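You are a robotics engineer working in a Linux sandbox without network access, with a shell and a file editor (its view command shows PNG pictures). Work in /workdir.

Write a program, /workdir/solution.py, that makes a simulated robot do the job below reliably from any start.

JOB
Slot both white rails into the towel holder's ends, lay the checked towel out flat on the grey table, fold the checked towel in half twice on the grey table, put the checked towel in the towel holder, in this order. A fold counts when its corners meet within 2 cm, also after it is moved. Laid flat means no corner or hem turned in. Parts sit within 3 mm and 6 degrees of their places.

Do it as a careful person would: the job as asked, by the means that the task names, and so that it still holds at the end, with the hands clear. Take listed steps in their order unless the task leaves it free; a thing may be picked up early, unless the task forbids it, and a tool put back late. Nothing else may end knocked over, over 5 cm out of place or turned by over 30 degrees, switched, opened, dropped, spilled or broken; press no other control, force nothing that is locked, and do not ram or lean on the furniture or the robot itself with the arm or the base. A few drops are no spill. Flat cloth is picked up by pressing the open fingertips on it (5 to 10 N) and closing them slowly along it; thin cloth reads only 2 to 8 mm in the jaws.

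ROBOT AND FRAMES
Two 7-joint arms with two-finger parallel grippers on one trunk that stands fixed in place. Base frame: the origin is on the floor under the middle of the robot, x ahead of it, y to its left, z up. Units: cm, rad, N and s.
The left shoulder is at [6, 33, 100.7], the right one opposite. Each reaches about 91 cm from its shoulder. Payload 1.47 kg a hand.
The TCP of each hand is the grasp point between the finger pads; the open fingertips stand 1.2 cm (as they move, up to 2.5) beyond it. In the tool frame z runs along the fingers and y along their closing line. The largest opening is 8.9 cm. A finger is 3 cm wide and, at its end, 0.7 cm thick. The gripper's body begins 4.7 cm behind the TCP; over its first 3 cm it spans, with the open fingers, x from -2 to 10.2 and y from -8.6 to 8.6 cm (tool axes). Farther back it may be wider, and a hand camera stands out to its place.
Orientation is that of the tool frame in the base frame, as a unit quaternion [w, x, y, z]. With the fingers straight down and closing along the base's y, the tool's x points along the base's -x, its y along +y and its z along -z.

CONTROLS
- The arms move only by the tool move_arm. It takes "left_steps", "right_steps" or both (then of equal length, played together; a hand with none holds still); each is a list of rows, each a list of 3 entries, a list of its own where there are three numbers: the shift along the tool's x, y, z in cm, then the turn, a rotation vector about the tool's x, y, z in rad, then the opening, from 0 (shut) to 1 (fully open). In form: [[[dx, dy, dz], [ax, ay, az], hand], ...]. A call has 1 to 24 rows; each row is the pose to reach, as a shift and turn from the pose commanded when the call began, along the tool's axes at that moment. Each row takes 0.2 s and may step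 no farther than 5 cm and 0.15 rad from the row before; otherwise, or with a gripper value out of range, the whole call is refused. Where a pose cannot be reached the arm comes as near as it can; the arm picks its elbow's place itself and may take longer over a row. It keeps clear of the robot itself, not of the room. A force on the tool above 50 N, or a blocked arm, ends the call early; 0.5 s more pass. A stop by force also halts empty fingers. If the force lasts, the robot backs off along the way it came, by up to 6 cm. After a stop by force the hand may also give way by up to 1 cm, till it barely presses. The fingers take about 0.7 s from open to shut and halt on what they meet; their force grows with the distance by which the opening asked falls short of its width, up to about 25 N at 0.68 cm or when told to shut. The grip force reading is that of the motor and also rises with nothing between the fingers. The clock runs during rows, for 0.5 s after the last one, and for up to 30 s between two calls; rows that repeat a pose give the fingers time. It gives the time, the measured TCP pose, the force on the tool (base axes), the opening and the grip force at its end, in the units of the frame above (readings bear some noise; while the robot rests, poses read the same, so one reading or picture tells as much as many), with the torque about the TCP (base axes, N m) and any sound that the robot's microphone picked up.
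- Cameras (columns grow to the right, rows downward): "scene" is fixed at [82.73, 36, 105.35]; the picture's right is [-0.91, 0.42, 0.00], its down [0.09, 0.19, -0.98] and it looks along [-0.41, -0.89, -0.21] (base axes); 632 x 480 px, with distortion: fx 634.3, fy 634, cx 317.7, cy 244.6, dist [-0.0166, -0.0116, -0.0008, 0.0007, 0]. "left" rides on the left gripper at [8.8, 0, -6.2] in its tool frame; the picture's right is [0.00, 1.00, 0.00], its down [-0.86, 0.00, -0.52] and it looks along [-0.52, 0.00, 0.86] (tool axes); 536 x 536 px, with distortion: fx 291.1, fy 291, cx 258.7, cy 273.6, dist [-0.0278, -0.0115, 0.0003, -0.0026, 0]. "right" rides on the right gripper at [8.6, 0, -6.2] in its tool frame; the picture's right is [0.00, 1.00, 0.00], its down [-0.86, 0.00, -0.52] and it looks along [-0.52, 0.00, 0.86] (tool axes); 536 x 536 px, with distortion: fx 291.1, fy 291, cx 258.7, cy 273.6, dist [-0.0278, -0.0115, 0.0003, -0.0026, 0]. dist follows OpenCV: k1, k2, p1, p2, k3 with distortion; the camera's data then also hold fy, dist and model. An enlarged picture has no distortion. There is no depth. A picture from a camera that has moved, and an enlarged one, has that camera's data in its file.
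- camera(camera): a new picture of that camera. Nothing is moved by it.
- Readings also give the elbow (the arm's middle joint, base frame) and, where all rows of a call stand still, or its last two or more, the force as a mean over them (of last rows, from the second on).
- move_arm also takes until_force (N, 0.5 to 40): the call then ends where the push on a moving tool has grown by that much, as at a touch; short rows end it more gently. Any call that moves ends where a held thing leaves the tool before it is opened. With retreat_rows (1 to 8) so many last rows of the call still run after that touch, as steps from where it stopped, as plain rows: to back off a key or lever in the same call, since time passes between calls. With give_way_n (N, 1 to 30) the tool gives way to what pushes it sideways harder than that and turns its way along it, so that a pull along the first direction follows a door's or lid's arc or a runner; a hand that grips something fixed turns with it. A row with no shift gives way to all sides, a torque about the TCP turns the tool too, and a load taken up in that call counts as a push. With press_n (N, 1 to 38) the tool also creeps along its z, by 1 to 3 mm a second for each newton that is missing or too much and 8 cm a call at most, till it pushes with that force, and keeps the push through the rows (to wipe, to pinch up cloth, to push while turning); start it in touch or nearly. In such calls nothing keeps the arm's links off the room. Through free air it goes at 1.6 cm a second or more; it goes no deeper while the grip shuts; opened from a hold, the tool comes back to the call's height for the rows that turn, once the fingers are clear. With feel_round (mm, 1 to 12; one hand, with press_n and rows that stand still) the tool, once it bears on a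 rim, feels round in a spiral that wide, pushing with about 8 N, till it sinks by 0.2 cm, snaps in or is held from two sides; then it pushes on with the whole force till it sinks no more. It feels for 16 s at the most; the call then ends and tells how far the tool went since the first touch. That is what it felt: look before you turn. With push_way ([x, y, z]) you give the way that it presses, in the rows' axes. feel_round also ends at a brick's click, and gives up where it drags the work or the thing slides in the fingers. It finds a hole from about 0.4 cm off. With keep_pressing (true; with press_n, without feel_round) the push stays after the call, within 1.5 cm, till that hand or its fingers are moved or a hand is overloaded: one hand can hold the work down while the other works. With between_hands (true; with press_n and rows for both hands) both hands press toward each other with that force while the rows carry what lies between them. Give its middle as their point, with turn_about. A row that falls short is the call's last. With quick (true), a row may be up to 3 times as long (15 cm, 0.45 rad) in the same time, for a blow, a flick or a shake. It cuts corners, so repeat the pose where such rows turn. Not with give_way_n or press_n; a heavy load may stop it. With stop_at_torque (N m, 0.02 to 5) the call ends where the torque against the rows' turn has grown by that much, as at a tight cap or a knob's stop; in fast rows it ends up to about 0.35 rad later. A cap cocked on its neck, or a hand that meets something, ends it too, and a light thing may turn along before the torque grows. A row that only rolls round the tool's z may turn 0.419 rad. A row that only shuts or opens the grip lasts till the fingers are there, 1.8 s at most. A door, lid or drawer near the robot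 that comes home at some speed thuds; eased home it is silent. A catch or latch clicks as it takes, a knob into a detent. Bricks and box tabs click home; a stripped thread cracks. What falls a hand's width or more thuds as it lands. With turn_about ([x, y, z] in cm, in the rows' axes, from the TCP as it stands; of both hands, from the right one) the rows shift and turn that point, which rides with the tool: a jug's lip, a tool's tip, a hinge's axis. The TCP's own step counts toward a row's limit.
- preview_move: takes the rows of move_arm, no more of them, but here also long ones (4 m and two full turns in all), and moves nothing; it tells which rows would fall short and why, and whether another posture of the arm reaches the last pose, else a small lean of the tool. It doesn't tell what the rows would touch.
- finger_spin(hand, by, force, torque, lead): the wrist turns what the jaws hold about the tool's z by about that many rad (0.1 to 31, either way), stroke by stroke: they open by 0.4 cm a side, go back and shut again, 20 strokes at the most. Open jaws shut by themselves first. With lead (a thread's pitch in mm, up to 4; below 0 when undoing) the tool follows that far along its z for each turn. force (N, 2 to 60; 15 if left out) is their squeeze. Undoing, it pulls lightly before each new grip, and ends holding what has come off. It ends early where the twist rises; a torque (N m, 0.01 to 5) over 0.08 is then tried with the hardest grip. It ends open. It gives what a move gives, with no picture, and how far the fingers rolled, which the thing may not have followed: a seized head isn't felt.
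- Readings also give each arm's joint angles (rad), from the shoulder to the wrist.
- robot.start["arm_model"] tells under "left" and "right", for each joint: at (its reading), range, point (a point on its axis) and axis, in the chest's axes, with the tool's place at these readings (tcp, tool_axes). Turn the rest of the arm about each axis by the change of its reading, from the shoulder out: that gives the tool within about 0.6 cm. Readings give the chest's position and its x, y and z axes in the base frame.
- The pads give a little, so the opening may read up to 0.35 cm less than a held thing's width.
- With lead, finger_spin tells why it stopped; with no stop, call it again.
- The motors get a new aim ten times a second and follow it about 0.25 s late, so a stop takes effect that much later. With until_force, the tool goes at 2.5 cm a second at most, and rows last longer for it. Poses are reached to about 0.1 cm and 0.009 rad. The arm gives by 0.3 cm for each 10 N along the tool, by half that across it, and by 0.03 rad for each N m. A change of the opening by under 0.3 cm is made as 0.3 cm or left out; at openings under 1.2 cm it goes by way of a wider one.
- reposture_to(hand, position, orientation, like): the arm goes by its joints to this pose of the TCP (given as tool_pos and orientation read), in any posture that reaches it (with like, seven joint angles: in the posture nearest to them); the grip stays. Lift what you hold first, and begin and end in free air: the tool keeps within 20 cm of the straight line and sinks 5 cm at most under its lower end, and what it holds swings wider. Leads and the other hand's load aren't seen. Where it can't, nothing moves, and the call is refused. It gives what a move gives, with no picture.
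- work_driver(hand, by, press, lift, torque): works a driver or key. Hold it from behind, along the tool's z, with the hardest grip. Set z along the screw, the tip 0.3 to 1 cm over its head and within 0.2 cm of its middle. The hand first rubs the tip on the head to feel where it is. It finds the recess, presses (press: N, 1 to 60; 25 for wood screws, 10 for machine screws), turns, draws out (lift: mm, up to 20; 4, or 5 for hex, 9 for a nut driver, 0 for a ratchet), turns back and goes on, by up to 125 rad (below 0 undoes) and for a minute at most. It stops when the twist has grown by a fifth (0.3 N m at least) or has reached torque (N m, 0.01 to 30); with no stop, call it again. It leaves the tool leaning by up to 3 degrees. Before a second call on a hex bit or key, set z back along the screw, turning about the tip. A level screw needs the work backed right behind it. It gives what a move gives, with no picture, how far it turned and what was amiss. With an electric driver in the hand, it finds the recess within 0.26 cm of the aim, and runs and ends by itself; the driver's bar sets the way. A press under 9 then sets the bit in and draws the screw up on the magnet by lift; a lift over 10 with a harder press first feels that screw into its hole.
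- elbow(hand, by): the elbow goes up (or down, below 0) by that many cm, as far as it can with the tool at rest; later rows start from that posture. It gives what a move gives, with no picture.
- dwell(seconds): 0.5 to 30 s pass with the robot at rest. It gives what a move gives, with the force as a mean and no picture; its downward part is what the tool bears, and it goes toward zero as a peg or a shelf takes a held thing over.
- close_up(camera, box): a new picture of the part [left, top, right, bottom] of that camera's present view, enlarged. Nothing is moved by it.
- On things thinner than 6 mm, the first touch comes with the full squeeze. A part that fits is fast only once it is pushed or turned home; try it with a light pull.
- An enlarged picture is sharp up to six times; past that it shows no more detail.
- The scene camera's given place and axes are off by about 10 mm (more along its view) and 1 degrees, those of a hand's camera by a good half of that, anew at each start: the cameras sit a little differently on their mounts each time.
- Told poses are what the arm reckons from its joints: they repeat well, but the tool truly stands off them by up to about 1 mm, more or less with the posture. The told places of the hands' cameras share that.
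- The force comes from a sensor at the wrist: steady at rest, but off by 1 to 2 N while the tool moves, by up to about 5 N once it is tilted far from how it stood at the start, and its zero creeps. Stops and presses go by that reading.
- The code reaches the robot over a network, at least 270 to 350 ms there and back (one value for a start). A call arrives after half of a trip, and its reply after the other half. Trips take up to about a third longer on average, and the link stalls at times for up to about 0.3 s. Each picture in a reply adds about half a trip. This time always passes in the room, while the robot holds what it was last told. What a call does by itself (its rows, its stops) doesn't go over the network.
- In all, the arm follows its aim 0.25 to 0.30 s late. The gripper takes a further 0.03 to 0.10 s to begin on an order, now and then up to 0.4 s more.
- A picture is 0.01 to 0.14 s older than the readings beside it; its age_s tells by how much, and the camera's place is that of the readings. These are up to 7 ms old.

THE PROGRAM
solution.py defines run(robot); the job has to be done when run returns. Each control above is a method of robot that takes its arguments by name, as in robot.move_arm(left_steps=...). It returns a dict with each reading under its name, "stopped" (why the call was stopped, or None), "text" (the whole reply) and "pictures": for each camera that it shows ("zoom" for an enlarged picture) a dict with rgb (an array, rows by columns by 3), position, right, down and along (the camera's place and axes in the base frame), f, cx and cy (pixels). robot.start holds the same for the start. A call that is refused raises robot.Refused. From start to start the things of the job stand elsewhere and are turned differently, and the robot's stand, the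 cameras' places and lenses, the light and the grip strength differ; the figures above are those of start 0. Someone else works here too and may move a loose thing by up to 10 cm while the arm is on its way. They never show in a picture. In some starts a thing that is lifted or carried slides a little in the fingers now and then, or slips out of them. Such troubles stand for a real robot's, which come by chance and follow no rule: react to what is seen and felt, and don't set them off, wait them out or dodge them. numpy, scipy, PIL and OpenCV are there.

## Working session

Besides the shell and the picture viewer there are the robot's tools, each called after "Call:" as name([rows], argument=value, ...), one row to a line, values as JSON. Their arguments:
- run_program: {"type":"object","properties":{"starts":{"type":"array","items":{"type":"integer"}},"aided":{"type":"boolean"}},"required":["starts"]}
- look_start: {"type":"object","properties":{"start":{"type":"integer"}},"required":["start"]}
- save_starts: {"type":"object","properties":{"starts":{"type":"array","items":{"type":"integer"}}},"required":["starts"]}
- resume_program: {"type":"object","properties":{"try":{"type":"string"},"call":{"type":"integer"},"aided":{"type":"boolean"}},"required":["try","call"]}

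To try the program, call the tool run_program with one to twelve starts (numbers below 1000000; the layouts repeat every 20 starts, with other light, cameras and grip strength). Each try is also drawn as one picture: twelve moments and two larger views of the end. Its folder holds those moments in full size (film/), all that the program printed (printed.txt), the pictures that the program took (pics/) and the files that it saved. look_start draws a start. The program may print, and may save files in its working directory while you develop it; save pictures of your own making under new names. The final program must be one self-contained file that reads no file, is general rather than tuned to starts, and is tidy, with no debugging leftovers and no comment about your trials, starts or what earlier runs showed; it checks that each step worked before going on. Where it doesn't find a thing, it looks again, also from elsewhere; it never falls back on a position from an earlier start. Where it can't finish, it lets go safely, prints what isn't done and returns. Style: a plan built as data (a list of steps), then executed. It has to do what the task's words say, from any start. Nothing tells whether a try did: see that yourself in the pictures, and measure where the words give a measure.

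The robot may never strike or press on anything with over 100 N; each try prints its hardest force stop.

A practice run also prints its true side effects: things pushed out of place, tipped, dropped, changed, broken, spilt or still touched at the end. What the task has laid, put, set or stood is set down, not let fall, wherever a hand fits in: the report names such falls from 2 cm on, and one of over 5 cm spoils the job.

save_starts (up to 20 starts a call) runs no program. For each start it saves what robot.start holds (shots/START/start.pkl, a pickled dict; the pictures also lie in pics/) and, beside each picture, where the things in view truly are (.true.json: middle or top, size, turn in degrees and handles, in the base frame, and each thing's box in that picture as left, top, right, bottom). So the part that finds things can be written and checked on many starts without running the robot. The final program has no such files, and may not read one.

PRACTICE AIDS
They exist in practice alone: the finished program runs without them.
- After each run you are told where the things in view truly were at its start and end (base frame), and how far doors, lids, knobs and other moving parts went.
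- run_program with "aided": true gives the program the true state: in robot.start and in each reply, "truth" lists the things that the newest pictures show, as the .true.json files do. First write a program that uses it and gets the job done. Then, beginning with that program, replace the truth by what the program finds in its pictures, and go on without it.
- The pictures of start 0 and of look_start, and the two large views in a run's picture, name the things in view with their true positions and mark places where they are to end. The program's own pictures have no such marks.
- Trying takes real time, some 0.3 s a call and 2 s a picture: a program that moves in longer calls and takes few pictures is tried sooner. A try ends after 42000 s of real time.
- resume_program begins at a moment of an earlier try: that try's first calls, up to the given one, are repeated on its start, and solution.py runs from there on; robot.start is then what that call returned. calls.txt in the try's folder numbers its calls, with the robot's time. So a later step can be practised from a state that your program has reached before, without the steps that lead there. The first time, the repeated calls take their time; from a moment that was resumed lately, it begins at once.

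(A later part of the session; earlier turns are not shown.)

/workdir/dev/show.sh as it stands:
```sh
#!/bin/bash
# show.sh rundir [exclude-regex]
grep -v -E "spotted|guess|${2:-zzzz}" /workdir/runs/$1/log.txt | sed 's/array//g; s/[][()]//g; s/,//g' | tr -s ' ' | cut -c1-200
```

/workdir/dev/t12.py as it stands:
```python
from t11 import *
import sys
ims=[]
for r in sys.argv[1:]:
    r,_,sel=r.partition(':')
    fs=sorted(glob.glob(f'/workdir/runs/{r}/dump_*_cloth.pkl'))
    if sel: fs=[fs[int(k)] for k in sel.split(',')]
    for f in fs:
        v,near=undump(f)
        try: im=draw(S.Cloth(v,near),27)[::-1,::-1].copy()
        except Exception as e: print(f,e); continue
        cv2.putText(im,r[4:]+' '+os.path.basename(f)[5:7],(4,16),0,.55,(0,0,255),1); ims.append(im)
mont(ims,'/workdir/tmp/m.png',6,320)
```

Call:
run_program(starts=[102,108,107,112,103,113], aided=true)

```text
start 102: the program ran to its end; ended at 418 s after 143 calls; force stops 0; side effects: none; picture: runs/038_start102/film.png
truly, at the start (base frame, cm): towel holder middle [44.3, -49.7, 76.5], turned 161.0 degrees; white rail middle [47.8, -50.9, 76.9], turned -109.0 degrees; white rail middle [40.9, -48.6, 76.9], turned -109.0 degrees; checked towel middle [51.0, -15.2, 76.3], its own corners [[41.2, -16.8, 74.1], [47.9, -24.6, 74.9], [64.2, -6.7, 74.1], [45.2, -18.6, 78.7]], 18% lying open; grey table top [63.5, -28.0, 74.0], turned 90.0 degrees; towel holder top [44.3, -49.7, 74.8], turned 161.0 degrees; laundry tub middle [73.4, 18.6, 78.2], turned -100.0 degrees
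truly, at the end (base frame, cm): towel holder middle [44.3, -49.7, 76.5], turned 161.0 degrees; white rail middle [47.8, -50.9, 76.9], turned -109.0 degrees; white rail middle [40.9, -48.6, 76.9], turned -109.0 degrees; checked towel middle [64.6, -13.3, 75.0], its own corners [[57.4, 4.8, 74.3], [52.0, -24.2, 74.1], [70.4, -29.9, 75.5], [71.3, -1.6, 75.0]], 39% lying open; grey table top [63.5, -28.0, 74.0], turned 90.0 degrees; towel holder top [44.3, -49.7, 74.8], turned 161.0 degrees
Could not lay it down by a hem: the towel's corner cannot be pinched.
Could not hang the towel by a corner: the towel does not hang to its full length.
Could not lay it down by a hem: left hand out of reach, approached as far as the arm can: row 1 (row 1: the arm is stretched; short by 3.1 cm and 0.0 rad).
Not done: lay it down by a hem; lay the towel flat; pinch its middle; fold it in half; see that the first fold meets; pinch its new middle; fold it in half again; see that the second fold meets.

start 108: the program ran to its end; ended at 374 s after 128 calls; force stops 0; side effects: none; picture: runs/038_start108/film.png
truly, at the start (base frame, cm): towel holder middle [55.4, -29.6, 76.5], turned -128.0 degrees; white rail middle [57.6, -26.7, 76.9], turned -38.0 degrees; white rail middle [53.2, -32.5, 76.9], turned -38.0 degrees; checked towel middle [61.0, -0.2, 76.3], its own corners [[51.2, -1.8, 74.1], [57.9, -9.6, 74.9], [74.2, 8.3, 74.1], [55.2, -3.6, 78.7]], 18% lying open; grey table top [73.5, -13.0, 74.0], turned 90.0 degrees; towel holder top [55.4, -29.6, 74.8], turned -128.0 degrees
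truly, at the end (base frame, cm): towel holder middle [55.4, -29.6, 76.5], turned -128.0 degrees; white rail middle [57.6, -26.7, 76.9], turned -38.0 degrees; white rail middle [53.2, -32.5, 76.9], turned -38.0 degrees; checked towel middle [77.2, 10.0, 75.9], its own corners [[77.8, 9.1, 74.5], [59.7, 14.6, 74.1], [86.2, 13.5, 74.2], [83.7, 14.1, 77.0]], 21% lying open; grey table top [73.5, -13.0, 74.0], turned 90.0 degrees; towel holder top [55.4, -29.6, 74.8], turned -128.0 degrees
Could not lay it down by a hem: the towel's corner cannot be pinched.
Could not hang the towel by a corner: stopped in row 16 (left hand): the held thing left the tool; the commanded pose is now the measured one.
Could not lay it down by a hem: the towel has left the jaws.
Not done: lay it down by a hem; lay the towel flat; pinch its middle; fold it in half; see that the first fold meets; pinch its new middle; fold it in half again; see that the second fold meets.

start 107: the program ran to its end; ended at 388 s after 127 calls; force stops 0; side effects: none; picture: runs/038_start107/film.png
truly, at the start (base frame, cm): towel holder middle [59.2, -48.1, 76.5], turned -143.0 degrees; white rail middle [62.1, -45.9, 76.9], turned -53.0 degrees; white rail middle [56.3, -50.2, 76.9], turned -53.0 degrees; checked towel middle [61.0, -10.1, 76.3], its own corners [[51.2, -11.8, 74.1], [57.9, -19.6, 74.9], [74.2, -1.7, 74.1], [55.2, -13.6, 78.7]], 18% lying open; grey table top [73.5, -23.0, 74.0], turned 90.0 degrees; towel holder top [59.2, -48.1, 74.8], turned -143.0 degrees
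truly, at the end (base frame, cm): towel holder middle [59.2, -48.1, 76.5], turned -143.0 degrees; white rail middle [62.1, -45.9, 76.9], turned -53.0 degrees; white rail middle [56.3, -50.2, 76.9], turned -53.0 degrees; checked towel middle [73.0, -8.0, 75.0], its own corners [[55.6, -18.1, 74.1], [63.4, 13.0, 75.1], [82.9, -3.5, 74.7], [83.0, -20.8, 74.1]], 46% lying open; grey table top [73.5, -23.0, 74.0], turned 90.0 degrees
Could not stretch its diagonal: stopped in row 17 (right hand): the held thing left the tool; the commanded pose is now the measured one.
Could not lay it down by a hem: left hand out of reach, approached as far as the arm can: row 1 (row 1: the arm is stretched; short by 3.2 cm and 0.0 rad).
Could not lay it down by a hem: left hand out of reach, approached as far as the arm can: row 1 (row 1: the arm is stretched; short by 3.1 cm and 0.0 rad).
Not done: lay it down by a hem; lay the towel flat; pinch its middle; fold it in half; see that the first fold meets; pinch its new middle; fold it in half again; see that the second fold meets.

start 112: the program ran to its end; ended at 308 s after 104 calls; force stops 0; side effects: none; picture: runs/038_start112/film.png
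truly, at the start (base frame, cm): towel holder middle [48.4, -33.4, 76.5], turned 101.0 degrees; white rail middle [49.1, -36.9, 76.9], turned -169.0 degrees; white rail middle [47.8, -29.8, 76.9], turned -169.0 degrees; checked towel middle [56.0, -0.1, 76.3], its own corners [[46.2, -1.8, 74.1], [52.9, -9.6, 74.9], [69.2, 8.3, 74.1], [50.2, -3.6, 78.7]], 18% lying open; grey table top [68.5, -13.0, 74.0], turned 90.0 degrees; towel holder top [48.4, -33.4, 74.8], turned 101.0 degrees
truly, at the end (base frame, cm): towel holder middle [48.4, -33.4, 76.5], turned 101.0 degrees; white rail middle [49.1, -36.9, 76.9], turned -169.0 degrees; white rail middle [47.8, -29.8, 76.9], turned -169.0 degrees; checked towel middle [43.4, 16.6, 75.5], its own corners [[35.8, 16.8, 80.4], [60.6, 17.1, 74.1], [50.5, 23.5, 76.5], [36.8, 24.5, 74.1]], 22% lying open; grey table top [68.5, -13.0, 74.0], turned 90.0 degrees; towel holder top [48.4, -33.4, 74.8], turned 101.0 degrees
Could not lay it down by a hem: left hand out of reach, approached as far as the arm can: row 1 (row 1: the arm is stretched; short by 3.1 cm and 0.0 rad).
Could not hang the towel by a corner: the towel does not hang to its full length.
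Could not hang the towel by a corner: the towel does not hang to its full length.
Not done: hang the towel by a corner; stretch its diagonal; lay it down by a hem; lay the towel flat; pinch its middle; fold it in half; see that the first fold meets; pinch its new middle; fold it in half again; see that the second fold meets.

start 103: the program ran to its end; ended at 339 s after 119 calls; force stops 0; side effects: none; picture: runs/038_start103/film.png
truly, at the start (base frame, cm): towel holder middle [49.5, -47.7, 76.5], turned 12.0 degrees; white rail middle [45.9, -48.4, 76.9], turned 102.0 degrees; white rail middle [53.0, -46.9, 76.9], turned 102.0 degrees; checked towel middle [46.0, -10.2, 76.3], its own corners [[36.2, -11.8, 74.1], [42.9, -19.6, 74.9], [59.2, -1.7, 74.1], [40.2, -13.6, 78.7]], 18% lying open; grey table top [58.5, -23.0, 74.0], turned 90.0 degrees; towel holder top [49.5, -47.7, 74.8], turned 12.0 degrees; laundry tub middle [49.3, 24.9, 78.2], turned -104.0 degrees
truly, at the end (base frame, cm): towel holder middle [49.5, -47.7, 76.5], turned 12.0 degrees; white rail middle [45.9, -48.4, 76.9], turned 102.0 degrees; white rail middle [53.0, -46.9, 76.9], turned 102.0 degrees; checked towel middle [35.7, 10.0, 76.3], its own corners [[35.8, 15.3, 79.2], [44.1, 4.3, 74.1], [32.3, 5.7, 79.6], [47.4, 10.3, 74.1]], 16% lying open; grey table top [58.5, -23.0, 74.0], turned 90.0 degrees; towel holder top [49.5, -47.7, 74.8], turned 12.0 degrees; laundry tub middle [49.3, 24.9, 78.2], turned -104.0 degrees
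Could not lay it down by a hem: left hand out of reach, approached as far as the arm can: row 1 (row 1: the arm is stretched; short by 0.6 cm and 0.0 rad).
Could not hang the towel by a corner: the towel does not hang to its full length.
Could not hang the towel by a corner: the towel does not hang to its full length.
Not done: hang the towel by a corner; stretch its diagonal; lay it down by a hem; lay the towel flat; pinch its middle; fold it in half; see that the first fold meets; pinch its new middle; fold it in half again; see that the second fold meets.

start 113: the program ran to its end; ended at 321 s after 111 calls; force stops 0; side effects: none; picture: runs/038_start113/film.png
truly, at the start (base frame, cm): towel holder middle [47.0, -60.3, 76.5], turned 171.0 degrees; white rail middle [50.5, -60.9, 76.9], turned -99.0 degrees; white rail middle [43.4, -59.7, 76.9], turned -99.0 degrees; checked towel middle [46.0, -25.2, 76.3], its own corners [[36.2, -26.8, 74.1], [42.9, -34.6, 74.9], [59.2, -16.7, 74.1], [40.2, -28.6, 78.7]], 18% lying open; grey table top [58.5, -38.0, 74.0], turned 90.0 degrees; towel holder top [47.0, -60.3, 74.8], turned 171.0 degrees; laundry tub middle [54.3, 8.7, 78.2], turned -79.0 degrees
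truly, at the end (base frame, cm): towel holder middle [47.0, -60.3, 76.5], turned 171.0 degrees; white rail middle [50.5, -60.9, 76.9], turned -99.0 degrees; white rail middle [43.4, -59.7, 76.9], turned -99.0 degrees; checked towel middle [53.4, -25.9, 75.5], its own corners [[50.1, -12.1, 74.4], [43.0, -41.3, 74.1], [62.9, -39.5, 75.1], [59.9, -10.9, 74.1]], 32% lying open; grey table top [58.5, -38.0, 74.0], turned 90.0 degrees; towel holder top [47.0, -60.3, 74.8], turned 171.0 degrees
Could not lay it down by a hem: the towel's corner cannot be pinched.
Could not lay it down by a hem: left hand out of reach, approached as far as the arm can: row 1 (row 1: the arm is stretched; short by 2.1 cm and 0.0 rad).
Not done: lay it down by a hem; lay the towel flat; pinch its middle; fold it in half; see that the first fold meets; pinch its new middle; fold it in half again; see that the second fold meets.
```

```bash
cd /workdir; for s in 102 108 113; do echo == $s; bash dev/show.sh 038_start$s "  moved|  end|^near|^held|^in |^home" | sed -n '/find room/,$p' | sed 's/ TRUTH/T/; s/ pairs.*//' | cut -c1-120; done
```

```text
== 102
STEP find room on the table 29.1
spot 55. -10.66 -12.0 4.5 1.8
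STEP hang the towel by a corner 39.9
cloth 52.52 -15.39 292.9 0.8 1.7 1.8 2.0
pinch 'left' 61.41 -9.62 74.17 0.49 7.2 0. -0.
T -0.6 -5.5 4.2 6.6 1.8 14.7 -1.7 0.6 53.9 -4.2 3.1 29.4 38.12 -22.2 0.09 131.7
T 2.8 -5.8 3.9 2.5 4.6 14.4 -0.9 0.9 53.9 -4.4 0.4 29.3 37.25 -22.38 0.08 131.8
tail 42.16 -19.94 1.37 34.62
T -13.9 -19.3 0.5 3.6 -2.3 0.1 4.1 10.5 26.5 6.2 11.1 0.1 56.15 -1. 0.24 103.4
STEP stretch its diagonal 83.9
pinch 'right' 43.11 -15.33 74.25 0.65 6.6 0. 0.
taut 49.65 -1. -3. 0. 0.3 2.9 -0.1
STEP lay it down by a hem 120.0
T -14.5 -15.4 2.3 6.0 -11.3 0.1 -3.3 23.3 9.6 12.0 3.5 0.2 48.05 -6.08 0.4 86.5
next corner 60.15 -2.49 0.31 55.55 -16.76 1.73 59.66 -3.15
pinch 'right' 56.88 -1.46 74.12 0.0 7.7 0.01 -0. 
T -14.7 -15.5 2.4 5.9 -11.4 0.1 -3.5 23.1 9.6 12.4 3.8 0.2 48.23 -5.9 0.4 86.5
next corner 60.59 -2. 0.34 55.67 -16.68 1.8 59.66 -3.15
pinch 'right' 56.56 -0.79 74.1 0.0 6.5 0.01 0. 
T -14.8 -15.4 2.4 5.8 -11.6 0.1 -3.8 22.9 9.6 12.8 4.1 0.2 48.45 -5.7 0.41 86.5
next corner 61.35 -1.66 0.3 59.66 -3.15
pinch 'right' 56.54 -0.45 74.14 0.16 6.0 0.01 0. 
TROUBLE Trouble"the towel's corner cannot be pinched"
STEP hang the towel by a corner 192.0
cloth 47.62 -7.48 557.8 1.6 1.7 1.8 2.3
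pinch 'left' 53.05 -15.92 74.11 0.16 7.0 0. -0.01
cloth 48.34 -8. 543.61 1.6 1.7 2.1 2.5
pinch 'left' 52.43 -16.17 74.15 0.43 6.0 0. -0.
T -1.2 -4.4 36.9 1.6 0.8 53.0 -1.1 4.5 15.7 0.6 -1.0 32.3 38.58 -24.12 0.08 130.4
T 3.3 -5.4 32.7 5.2 -1.5 52.8 -1.9 7.6 15.4 -6.5 -0.7 11.3 34.83 -21.8 0.09 130.4
tail 44.14 -2.56 0.22 20.94
T 3.2 0.2 5.3 8.7 3.8 24.4 -0.8 2.0 0.1 -11.2 -6.2 0.1 55.07 3.45 0.17 103.3
TROUBLE Trouble'the towel does not hang to its full length'
STEP hang the towel by a corner 285.9
cloth 52. 4.51 327.57 0.2 2.0 2.2 2.7
pinch 'left' 47.04 0.3 74.14 0.49 6.3 0.01 -0.01
T -1.7 3.8 13.9 3.8 2.6 6.4 -0.7 -5.8 30.2 -1.5 -0.8 54.6 37.07 -22.55 0.1 131.7
T 2.4 0.2 13.7 6.3 3.5 5.2 -6.9 -3.1 31.0 -1.8 -0.5 54.6 37.3 -22.85 0.12 131.7
tail 52.09 -12.09 1.29 22.81
T -4.3 -4.5 0.3 -3.2 -10.2 0.1 3.9 5.8 0.4 3.7 8.9 26.3 56.12 -0.6 0.3 103.6
STEP stretch its diagonal 334.6
pinch 'right' 52.19 -8.51 74.19 0.19 6.2 0.01 -0. 
taut 50.98 -0.5 -3. 0.2 -0.2 2.5 -0.5
STEP lay it down by a hem 368.5
T -1.3 -12.3 0.2 -9.0 -13.8 0.7 13.6 3.6 0.5 -3.2 22.4 9.5 47.82 -6.33 0.41 86.6
next corner 61.41 -2.54 0.18 59.8 -2.49
pinch 'right' 58.09 -1.4 74.16 0.24 7.9 0. 0.
taut 24.61 -1. -2.3 0.3 0.3 1.4 -0.3
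T 2.8 14.9 7.8 -5.2 -12.4 9.6 1.3 -12.9 51.1 1.0 10.5 48.5 46.88 -8.58 0.08 125.8
TROUBLE OutOfReach'left hand out of reach approached as far as the arm can: row 1 row 1: the arm is stretched; short by 
== 108
STEP find room on the table 31.7
spot 66. 4.28 -24.0 3.5 1.41
STEP hang the towel by a corner 43.4
cloth 62.44 -0.32 289.71 0.7 1.7 1.9 2.2
pinch 'left' 73.16 4.21 74.23 0.2 6.1 0.07 0.01
T -8.0 -1.3 5.5 0.1 3.7 17.2 4.2 -0.6 55.8 3.6 -1.7 27.7 44.77 -1.18 0.09 131.3
T -8.2 -4.0 5.7 -1.1 5.5 16.9 5.1 -0.0 55.9 4.3 -1.4 27.5 43.92 -1.88 0.09 131.3
tail 47.28 3.32 2.0 34.67
T -18.5 -14.1 0.7 -0.0 4.6 0.2 13.1 5.5 28.3 5.6 3.9 0.7 66.15 16.98 0.24 103.7
STEP stretch its diagonal 82.1
pinch 'right' 49.64 6.31 74.15 0.53 7.3 -0. 0.01
taut 48.61 -1.1 -3. -0.1 1.1 3.1 -0.2
STEP lay it down by a hem 119.3
T -14.2 -12.6 1.5 -4.6 -8.2 0.1 6.9 19.7 10.9 11.9 1.2 0.2 58.15 13.05 0.31 87.1
next corner 69.87 14.07 0.25 71.91 10.19
pinch 'right' 66.79 15.7 74.26 0.0 5.9 0.2 0.16
T -14.1 -12.8 1.5 -4.6 -8.4 0.1 6.4 18.8 10.9 12.2 2.3 0.2 58.68 13.85 0.31 87.2
next corner 70.71 16.06 0.25 71.91 10.19
pinch 'right' 66.29 16.22 74.19 0.0 6.9 0.19 0.16
T -14.4 -13.1 1.5 -4.8 -8.7 0.1 6.0 18.3 10.9 13.2 3.4 0.2 59.1 14.38 0.32 87.2
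next corner 72.15 17.66 0.32 71.91 10.19
pinch 'right' 67.1 17.4 74.17 0.0 6.9 0.24 0.19
TROUBLE Trouble"the towel's corner cannot be pinched"
STEP hang the towel by a corner 204.7
cloth 59.02 14.4 425.93 0.7 0.9 1.4 2.3
pinch 'left' 65.03 27.02 74.39 0.79 8.6 0.01 -0. 
TROUBLE Slipped'stopped in row 16 left hand: the held thing left the tool; the commanded pose is now the measured one'
STEP hang the towel by a corner 239.6
cloth 56.2 10.53 267.5 1.0 1.1 1.2 2.3
pinch 'left' 59.8 14.28 74.53 0.32 6.2 0.01 -0. 
T 5.4 -1.0 26.8 -5.4 1.8 12.7 2.7 -0.6 33.9 -2.8 -0.0 53.4 50.18 1.35 0.11 131.1
T -1.1 -6.4 25.5 -5.1 2.0 12.3 4.8 3.0 33.9 1.5 1.4 53.4 46.02 -0.65 0.11 131.2
tail 55.86 18.23 2.0 21.16
T 1.8 -4.9 0.7 -16.5 -3.6 0.3 10.5 4.1 6.0 4.1 4.4 25.9 73.38 20.75 0.16 103.9
STEP stretch its diagonal 282.7
pinch 'right' 58.59 20.98 74.37 0.43 7.1 0.11 0.11
taut 38.78 -1.9 -3.8 -0.2 1.6 3.8 0.1
STEP lay it down by a hem 318.6
T 0.9 -8.8 0.7 -13.8 -14.0 0.1 11.6 3.4 0.1 1.2 19.4 8.5 59.85 11.95 0.29 86.9
next corner 71.24 15.16 0.33 59.36 3.24 2.94 69.92 5.7 
pinch 'right' 68.1 15.15 74.65 0.36 8.6 0.36 0.01
TROUBLE Slipped'the towel has left the jaws'
== 113
STEP find room on the table 29.4
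spot 44. -24.15 -4.0 1.0 0.5
STEP hang the towel by a corner 39.6
cloth 47.22 -25.41 291.28 0.8 1.6 1.7 2.0
pinch 'left' 56.03 -19.64 74.2 0.2 7.4 0.03 -0.05
T -1.4 3.5 5.7 2.8 -1.4 14.0 -1.3 -1.5 54.8 -0.1 -0.5 24.4 26.6 -35.38 0.08 130.3
T -2.6 0.3 2.7 0.1 0.1 14.1 0.7 -1.3 54.4 1.7 0.9 24.2 24.57 -35.9 0.08 130.4
tail 27.62 -32.35 0.79 34.85
T -10.9 -18.9 0.8 -1.3 0.8 0.2 6.2 10.4 28.2 5.9 7.8 0.1 38.67 -13.35 0.26 103.1
STEP stretch its diagonal 77.1
pinch 'right' 28.48 -28.25 74.17 0.32 6.9 0.01 0.01
taut 51.86 0.2 -2.4 -0.1 0.1 2.6 -0.4
STEP lay it down by a hem 113.0
T -11.6 -15.6 0.1 7.9 -10.7 0.1 -8.0 22.7 10.2 11.5 3.5 0.6 36.45 -19.72 0.35 86.2
next corner 47.85 -16.06 0.3 44.41 -30.87 0.74 47.65 -14.95
pinch 'right' 44.51 -15.56 74.11 0.12 7.2 0. 0.
T -11.8 -15.6 0.1 8.3 -10.5 0.1 -8.3 22.2 10.0 12.0 4.0 0.6 36.85 -19.28 0.35 86.2
next corner 44.91 -29.97 0.33 48.46 -15.16 0.35 47.65 -14.95
pinch 'right' 44.38 -14.74 74.14 0.16 5.1 0.01 0. 
T -11.7 -15.3 0.1 8.3 -10.3 0.1 -8.8 21.7 10.0 12.2 4.0 0.6 37.4 -18.88 0.35 86.2
next corner 49.28 -14.85 0.24 45.54 -29.35 0.4 25.55 -33.29 22.81 47.65 -14.95
pinch 'right' 44.36 -14.37 74.07 0.0 6.2 0.01 0. 
TROUBLE Trouble"the towel's corner cannot be pinched"
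STEP hang the towel by a corner 183.4
cloth 36.96 -20.12 485.75 0.2 0.5 2.1 2.6
pinch 'left' 45.96 -15.7 74.15 0.24 7.1 0.01 -0.01
T -2.5 -0.1 16.5 2.5 5.3 3.8 -3.1 -6.9 29.4 3.2 1.6 54.5 27.12 -39.62 0.15 131.1
T -2.9 -2.7 16.1 -0.1 5.7 3.4 -0.2 -3.7 28.2 3.4 0.7 54.8 26.95 -39.7 0.12 131.1
tail 30.39 -26.07 0.5 28.18
T -1.3 -6.7 0.1 -11.5 -10.2 0.2 4.8 5.7 1.3 8.0 11.3 26.1 42. -15.67 0.25 103.3
STEP stretch its diagonal 231.1
pinch 'right' 30.06 -21.92 74.12 0.32 3.9 0.01 0. 
taut 51.84 0. -4. -0.3 0.2 3.4 -0.5
STEP lay it down by a hem 268.0
T 9.3 -12.7 0.1 -11.8 -17.2 1.4 6.2 7.7 0.1 -3.6 22.1 9.4 37.33 -19.22 0.4 86.4
next corner 43.13 -11.24 0.65 47.65 -14.96
pinch 'right' 39.69 -11.19 74.22 0.36 6.8 0. -0.01
taut 24.07 -0.2 -3.6 -0.3 -0.4 2.9 -0.5
T 5.0 12.8 8.1 -4.8 -15.3 8.1 -0.1 -11.0 51.7 -0.0 13.4 48.6 39.05 -25.43 0.09 125.7
TROUBLE OutOfReach'left hand out of reach approached as far as the arm can: row 1 row 1: the arm is stretched; short by 
```

```bash
cd /workdir; for s in 107 112 103; do echo == $s; bash dev/show.sh 038_start$s "  moved|  end|^near|^held|^in |^home|^taut|^spot" | sed -n '/hang the/,$p' | sed 's/ TRUTH/T/; s/ pairs.*//' | cut -c1-100; done; cd dev; python3 t12.py 038_start112 038_start103
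```

```text
== 107
STEP hang the towel by a corner 42.8
cloth 62.51 -10.12 290.88 0.8 1.5 1.8 2.2
pinch 'left' 71.36 -4.66 74.37 0.44 7.1 0.07 -0.19
T 1.7 1.7 4.8 0.1 -4.7 13.8 -0.5 -0.1 53.6 -1.3 3.1 27.1 45.3 -18.4 0.09 130.9
T 1.9 -2.6 2.4 -1.1 -7.0 14.5 0.9 2.2 53.7 -1.5 7.4 27.5 43.95 -20.85 0.08 131.0
tail 53.34 -17.72 1.33 33.75
T -8.4 -17.8 1.2 -7.0 -5.6 0.1 7.3 11.7 26.6 8.0 11.6 0.1 61.47 0.58 0.23 103.4
STEP stretch its diagonal 86.2
pinch 'right' 55.14 -13.47 74.2 0.2 6.3 0. 0.
TROUBLE Slipped'stopped in row 17 right hand: the held thing left the tool; the commanded pose is no
STEP hang the towel by a corner 122.7
cloth 71.93 7.97 396.53 1.9 2.2 2.5 2.7
pinch 'left' 62.57 -5.4 74.44 0.71 7.8 0.01 -0.01
T -5.1 -4.7 54.2 4.8 3.1 26.5 -1.1 3.9 4.4 1.4 -2.4 17.2 49.2 -16.93 0.09 130.9
T -3.3 -3.4 53.7 2.7 1.0 24.6 -2.7 3.9 4.1 3.3 -1.6 17.2 47.3 -17.43 0.07 130.9
tail 50.6 -4.16 2.0 25.41
T 4.5 6.1 26.2 8.5 5.4 0.1 -12.7 -8.7 0.4 -0.2 -2.8 0.1 63.23 4.1 0.19 103.3
STEP stretch its diagonal 174.3
pinch 'right' 53.4 -1.64 74.64 0.24 6.5 0.01 0. 
STEP lay it down by a hem 205.8
T -5.6 22.8 8.9 6.5 -0.7 0.8 -14.6 -18.0 0.1 13.6 -4.1 0.9 56.77 -9.9 0.42 86.1
next corner 70.36 -14. 0.31 42.76 -14.13 4.84 67.61 -5.49
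pinch 'right' 67.29 -11.71 74.35 0.68 7.1 0. 0.01
T 1.7 17.7 50.5 0.0 4.7 22.9 -2.0 -13.0 19.2 0.3 -9.5 48.1 54.1 -12.22 0.17 125.4
TROUBLE OutOfReach'left hand out of reach approached as far as the arm can: row 1 row 1: the arm is 
STEP hang the towel by a corner 251.1
cloth 75.98 -11.62 611.52 0.3 1.7 2.4 3.7
pinch 'left' 69.08 -25.29 75.02 0.24 7.1 0.37 -0.52
T -3.6 4.3 3.5 1.1 -6.1 14.2 0.6 -3.0 54.4 1.8 4.9 27.6 47.17 -18.38 0.1 130.7
T -2.9 1.0 3.0 -2.7 -4.5 13.7 2.4 -2.0 54.4 3.3 5.5 27.3 45.42 -19.5 0.09 130.8
tail 50.03 -9.19 1.2 29.12
T -11.8 -11.4 0.2 -5.6 -6.8 0.7 9.9 7.3 25.6 7.4 11.0 0.1 61.48 2.83 0.19 103.6
STEP stretch its diagonal 296.5
pinch 'right' 52.82 -6.83 74.28 0.48 7.4 0.01 -0. 
STEP lay it down by a hem 335.3
T -12.1 -12.4 2.8 3.3 -10.2 0.1 -0.4 18.8 8.4 9.3 3.9 0.1 56.33 -0.55 0.35 86.6
next corner 65.49 4.05 0.63 59.54 -10.72 0.96 68.82 0.16
pinch 'right' 62.45 6.1 74.23 0.27 6.3 0. 0.
T -0.6 -11.7 4.1 -5.6 16.9 9.3 3.5 7.3 49.9 2.9 -12.6 47.9 56.15 -4.93 0.11 125.6
TROUBLE OutOfReach'left hand out of reach approached as far as the arm can: row 1 row 1: the arm is 
== 112
STEP hang the towel by a corner 38.5
cloth 57.71 -0.12 289.71 0.8 1.6 1.8 2.0
pinch 'left' 68.6 4.27 74.13 0.32 7.0 0.01 -0.01
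T -6.7 4.2 2.4 0.9 -3.4 13.5 0.3 -0.5 54.7 5.6 -0.2 28.7 43.72 -12.05 0.1 131.5
T -6.9 3.1 2.3 -0.6 -2.3 12.9 2.9 1.3 54.7 4.8 -2.0 28.3 41.15 -13.77 0.09 131.5
tail 41.03 -3.42 0.88 32.26
T -12.7 -15.9 0.8 -1.8 -7.1 0.6 7.5 11.0 26.3 7.0 11.9 0.1 53.6 12.38 0.2 103.5
STEP stretch its diagonal 85.8
pinch 'right' 38.99 0.15 74.24 0.56 7.2 0.01 0. 
STEP lay it down by a hem 123.3
T -8.9 -15.2 2.0 8.3 -11.1 0.1 -4.5 22.1 9.3 5.0 4.1 0.4 48.88 5.48 0.33 86.5
next corner 53.95 9.79 0.5 60. 10.96
pinch 'right' 50.73 11.53 74.17 0.32 6.1 0. -0.
T -1.9 -16.4 8.0 -0.6 15.8 7.9 1.2 12.4 48.1 1.4 -11.8 48.6 49.33 2.05 0.13 125.7
TROUBLE OutOfReach'left hand out of reach approached as far as the arm can: row 1 row 1: the arm is 
STEP hang the towel by a corner 168.9
cloth 63.94 2.05 722.61 1.1 2.1 2.4 2.9
pinch 'left' 56.76 -12.44 74.3 0.56 7.0 0. -0.
T 3.2 0.4 40.5 -5.8 -2.4 22.1 -1.7 -0.1 15.1 4.1 2.0 30.1 44.65 -9.22 0.1 131.7
T 2.0 -1.7 40.0 -3.1 -0.4 22.5 -1.0 0.9 15.0 2.2 1.0 29.8 43.75 -6.95 0.1 131.7
tail 52.24 13.85 2.0 11.72
T 4.2 4.0 11.6 -2.9 -0.4 0.2 -5.7 -7.5 0.1 4.5 3.8 1.4 57.72 21.18 0.1 103.6
TROUBLE Trouble'the towel does not hang to its full length'
STEP hang the towel by a corner 235.2
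cloth 49.3 21.48 350.66 1.5 1.6 2.6 4.1
pinch 'left' 52.45 15.93 74.61 0.32 6.7 0.01 0. 
T -1.7 0.3 58.4 1.3 -3.9 32.0 2.7 0.0 34.9 -2.2 3.6 47.6 41.12 -11.3 0.11 132.4
T -2.0 -1.1 58.3 9.4 -0.9 30.1 -1.8 0.4 33.0 -5.5 1.7 47.7 41.42 -9.78 0.1 132.3
tail 54.22 23.21 2.0 5.58
T -0.2 -1.2 31.1 7.2 -3.2 1.1 -2.1 2.0 6.0 -4.8 2.5 20.7 57.83 24.02 0.1 105.1
TROUBLE Trouble'the towel does not hang to its full length'
== 103
STEP hang the towel by a corner 40.3
cloth 47.25 -10.36 290.28 0.8 1.8 1.9 2.0
pinch 'left' 56.23 -4.64 74.15 0.23 8.2 -0. -0.
T 1.7 0.8 6.2 -0.6 -1.6 14.0 -0.9 -1.1 54.3 -0.4 2.0 31.0 31.55 -19.08 0.08 131.4
T 1.6 -2.3 3.6 -2.4 -3.3 14.3 0.8 1.1 54.1 0.0 4.4 30.7 29.9 -21.52 0.07 131.4
tail 38.91 -17.12 1.08 32.17
T -7.4 -18.3 0.9 -5.2 -3.1 1.7 4.3 11.9 27.0 8.4 9.6 1.3 46.33 1.62 0.23 103.4
STEP stretch its diagonal 77.1
pinch 'right' 41.52 -14.61 74.15 0.37 6.8 0. 0.
STEP lay it down by a hem 113.6
T -8.9 -13.9 3.2 8.6 -12.0 0.1 -5.6 22.8 10.1 6.0 3.1 0.4 39.72 -2.9 0.31 86.5
next corner 48.03 -14.37 0.43 45.48 0.56 1.21 51.65 1.49
pinch 'right' 42.52 2.51 74.19 0.39 7.1 -0. 0.
T -3.8 -16.6 8.6 0.9 15.2 7.4 0.6 13.2 48.6 2.2 -12.0 48.4 38.85 -7.75 0.09 125.4
TROUBLE OutOfReach'left hand out of reach approached as far as the arm can: row 1 row 1: the arm is 
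STEP hang the towel by a corner 157.0
cloth 56.54 -9.3 671.03 0.4 1.0 1.6 2.9
pinch 'left' 51.19 4.4 74.13 0.0 5.8 0. 0.
cloth 56.39 -9.19 662.77 0.4 0.7 1.3 2.6
pinch 'left' 51.76 3.87 74.11 0.0 8.2 -0. -0.01
cloth 56.4 -9.21 661.62 0.4 0.8 1.3 2.6
pinch 'left' 52.44 3.31 74.16 0.21 6.2 0.01 -0.01
T 1.1 3.2 31.3 -0.3 -3.5 52.1 1.2 -6.5 17.3 -1.8 6.7 7.6 32.95 -21.43 0.12 131.2
T 3.0 2.1 30.8 0.0 -3.0 51.7 -2.8 -5.8 17.1 -0.4 6.7 7.4 32.45 -21.5 0.13 131.1
tail 42.42 -2.51 2.0 17.64
T 5.2 8.4 2.2 3.4 6.2 22.9 -2.5 -7.8 0.3 -6.0 -6.9 0.1 48.52 4.08 0.17 102.9
TROUBLE Trouble'the towel does not hang to its full length'
STEP hang the towel by a corner 267.4
cloth 46.79 6.55 360.46 1.2 1.3 1.8 2.0
pinch 'left' 44.86 0.19 74.44 0.48 7.0 0. -0.01
T -7.1 1.2 43.4 3.2 -3.2 39.4 2.5 -1.2 55.5 1.3 3.1 23.3 31.68 -20.15 0.11 130.6
T -2.3 2.4 42.9 3.2 -3.8 38.9 1.4 -0.5 55.0 -2.3 1.9 22.6 32.7 -20.1 0.11 130.5
tail 41.02 14.29 2.0 11.37
T -1.9 3.5 15.9 3.3 -2.1 10.5 2.4 0.8 27.8 -3.7 -2.2 0.2 51.42 12.8 0.1 103.4
TROUBLE Trouble'the towel does not hang to its full length'
```

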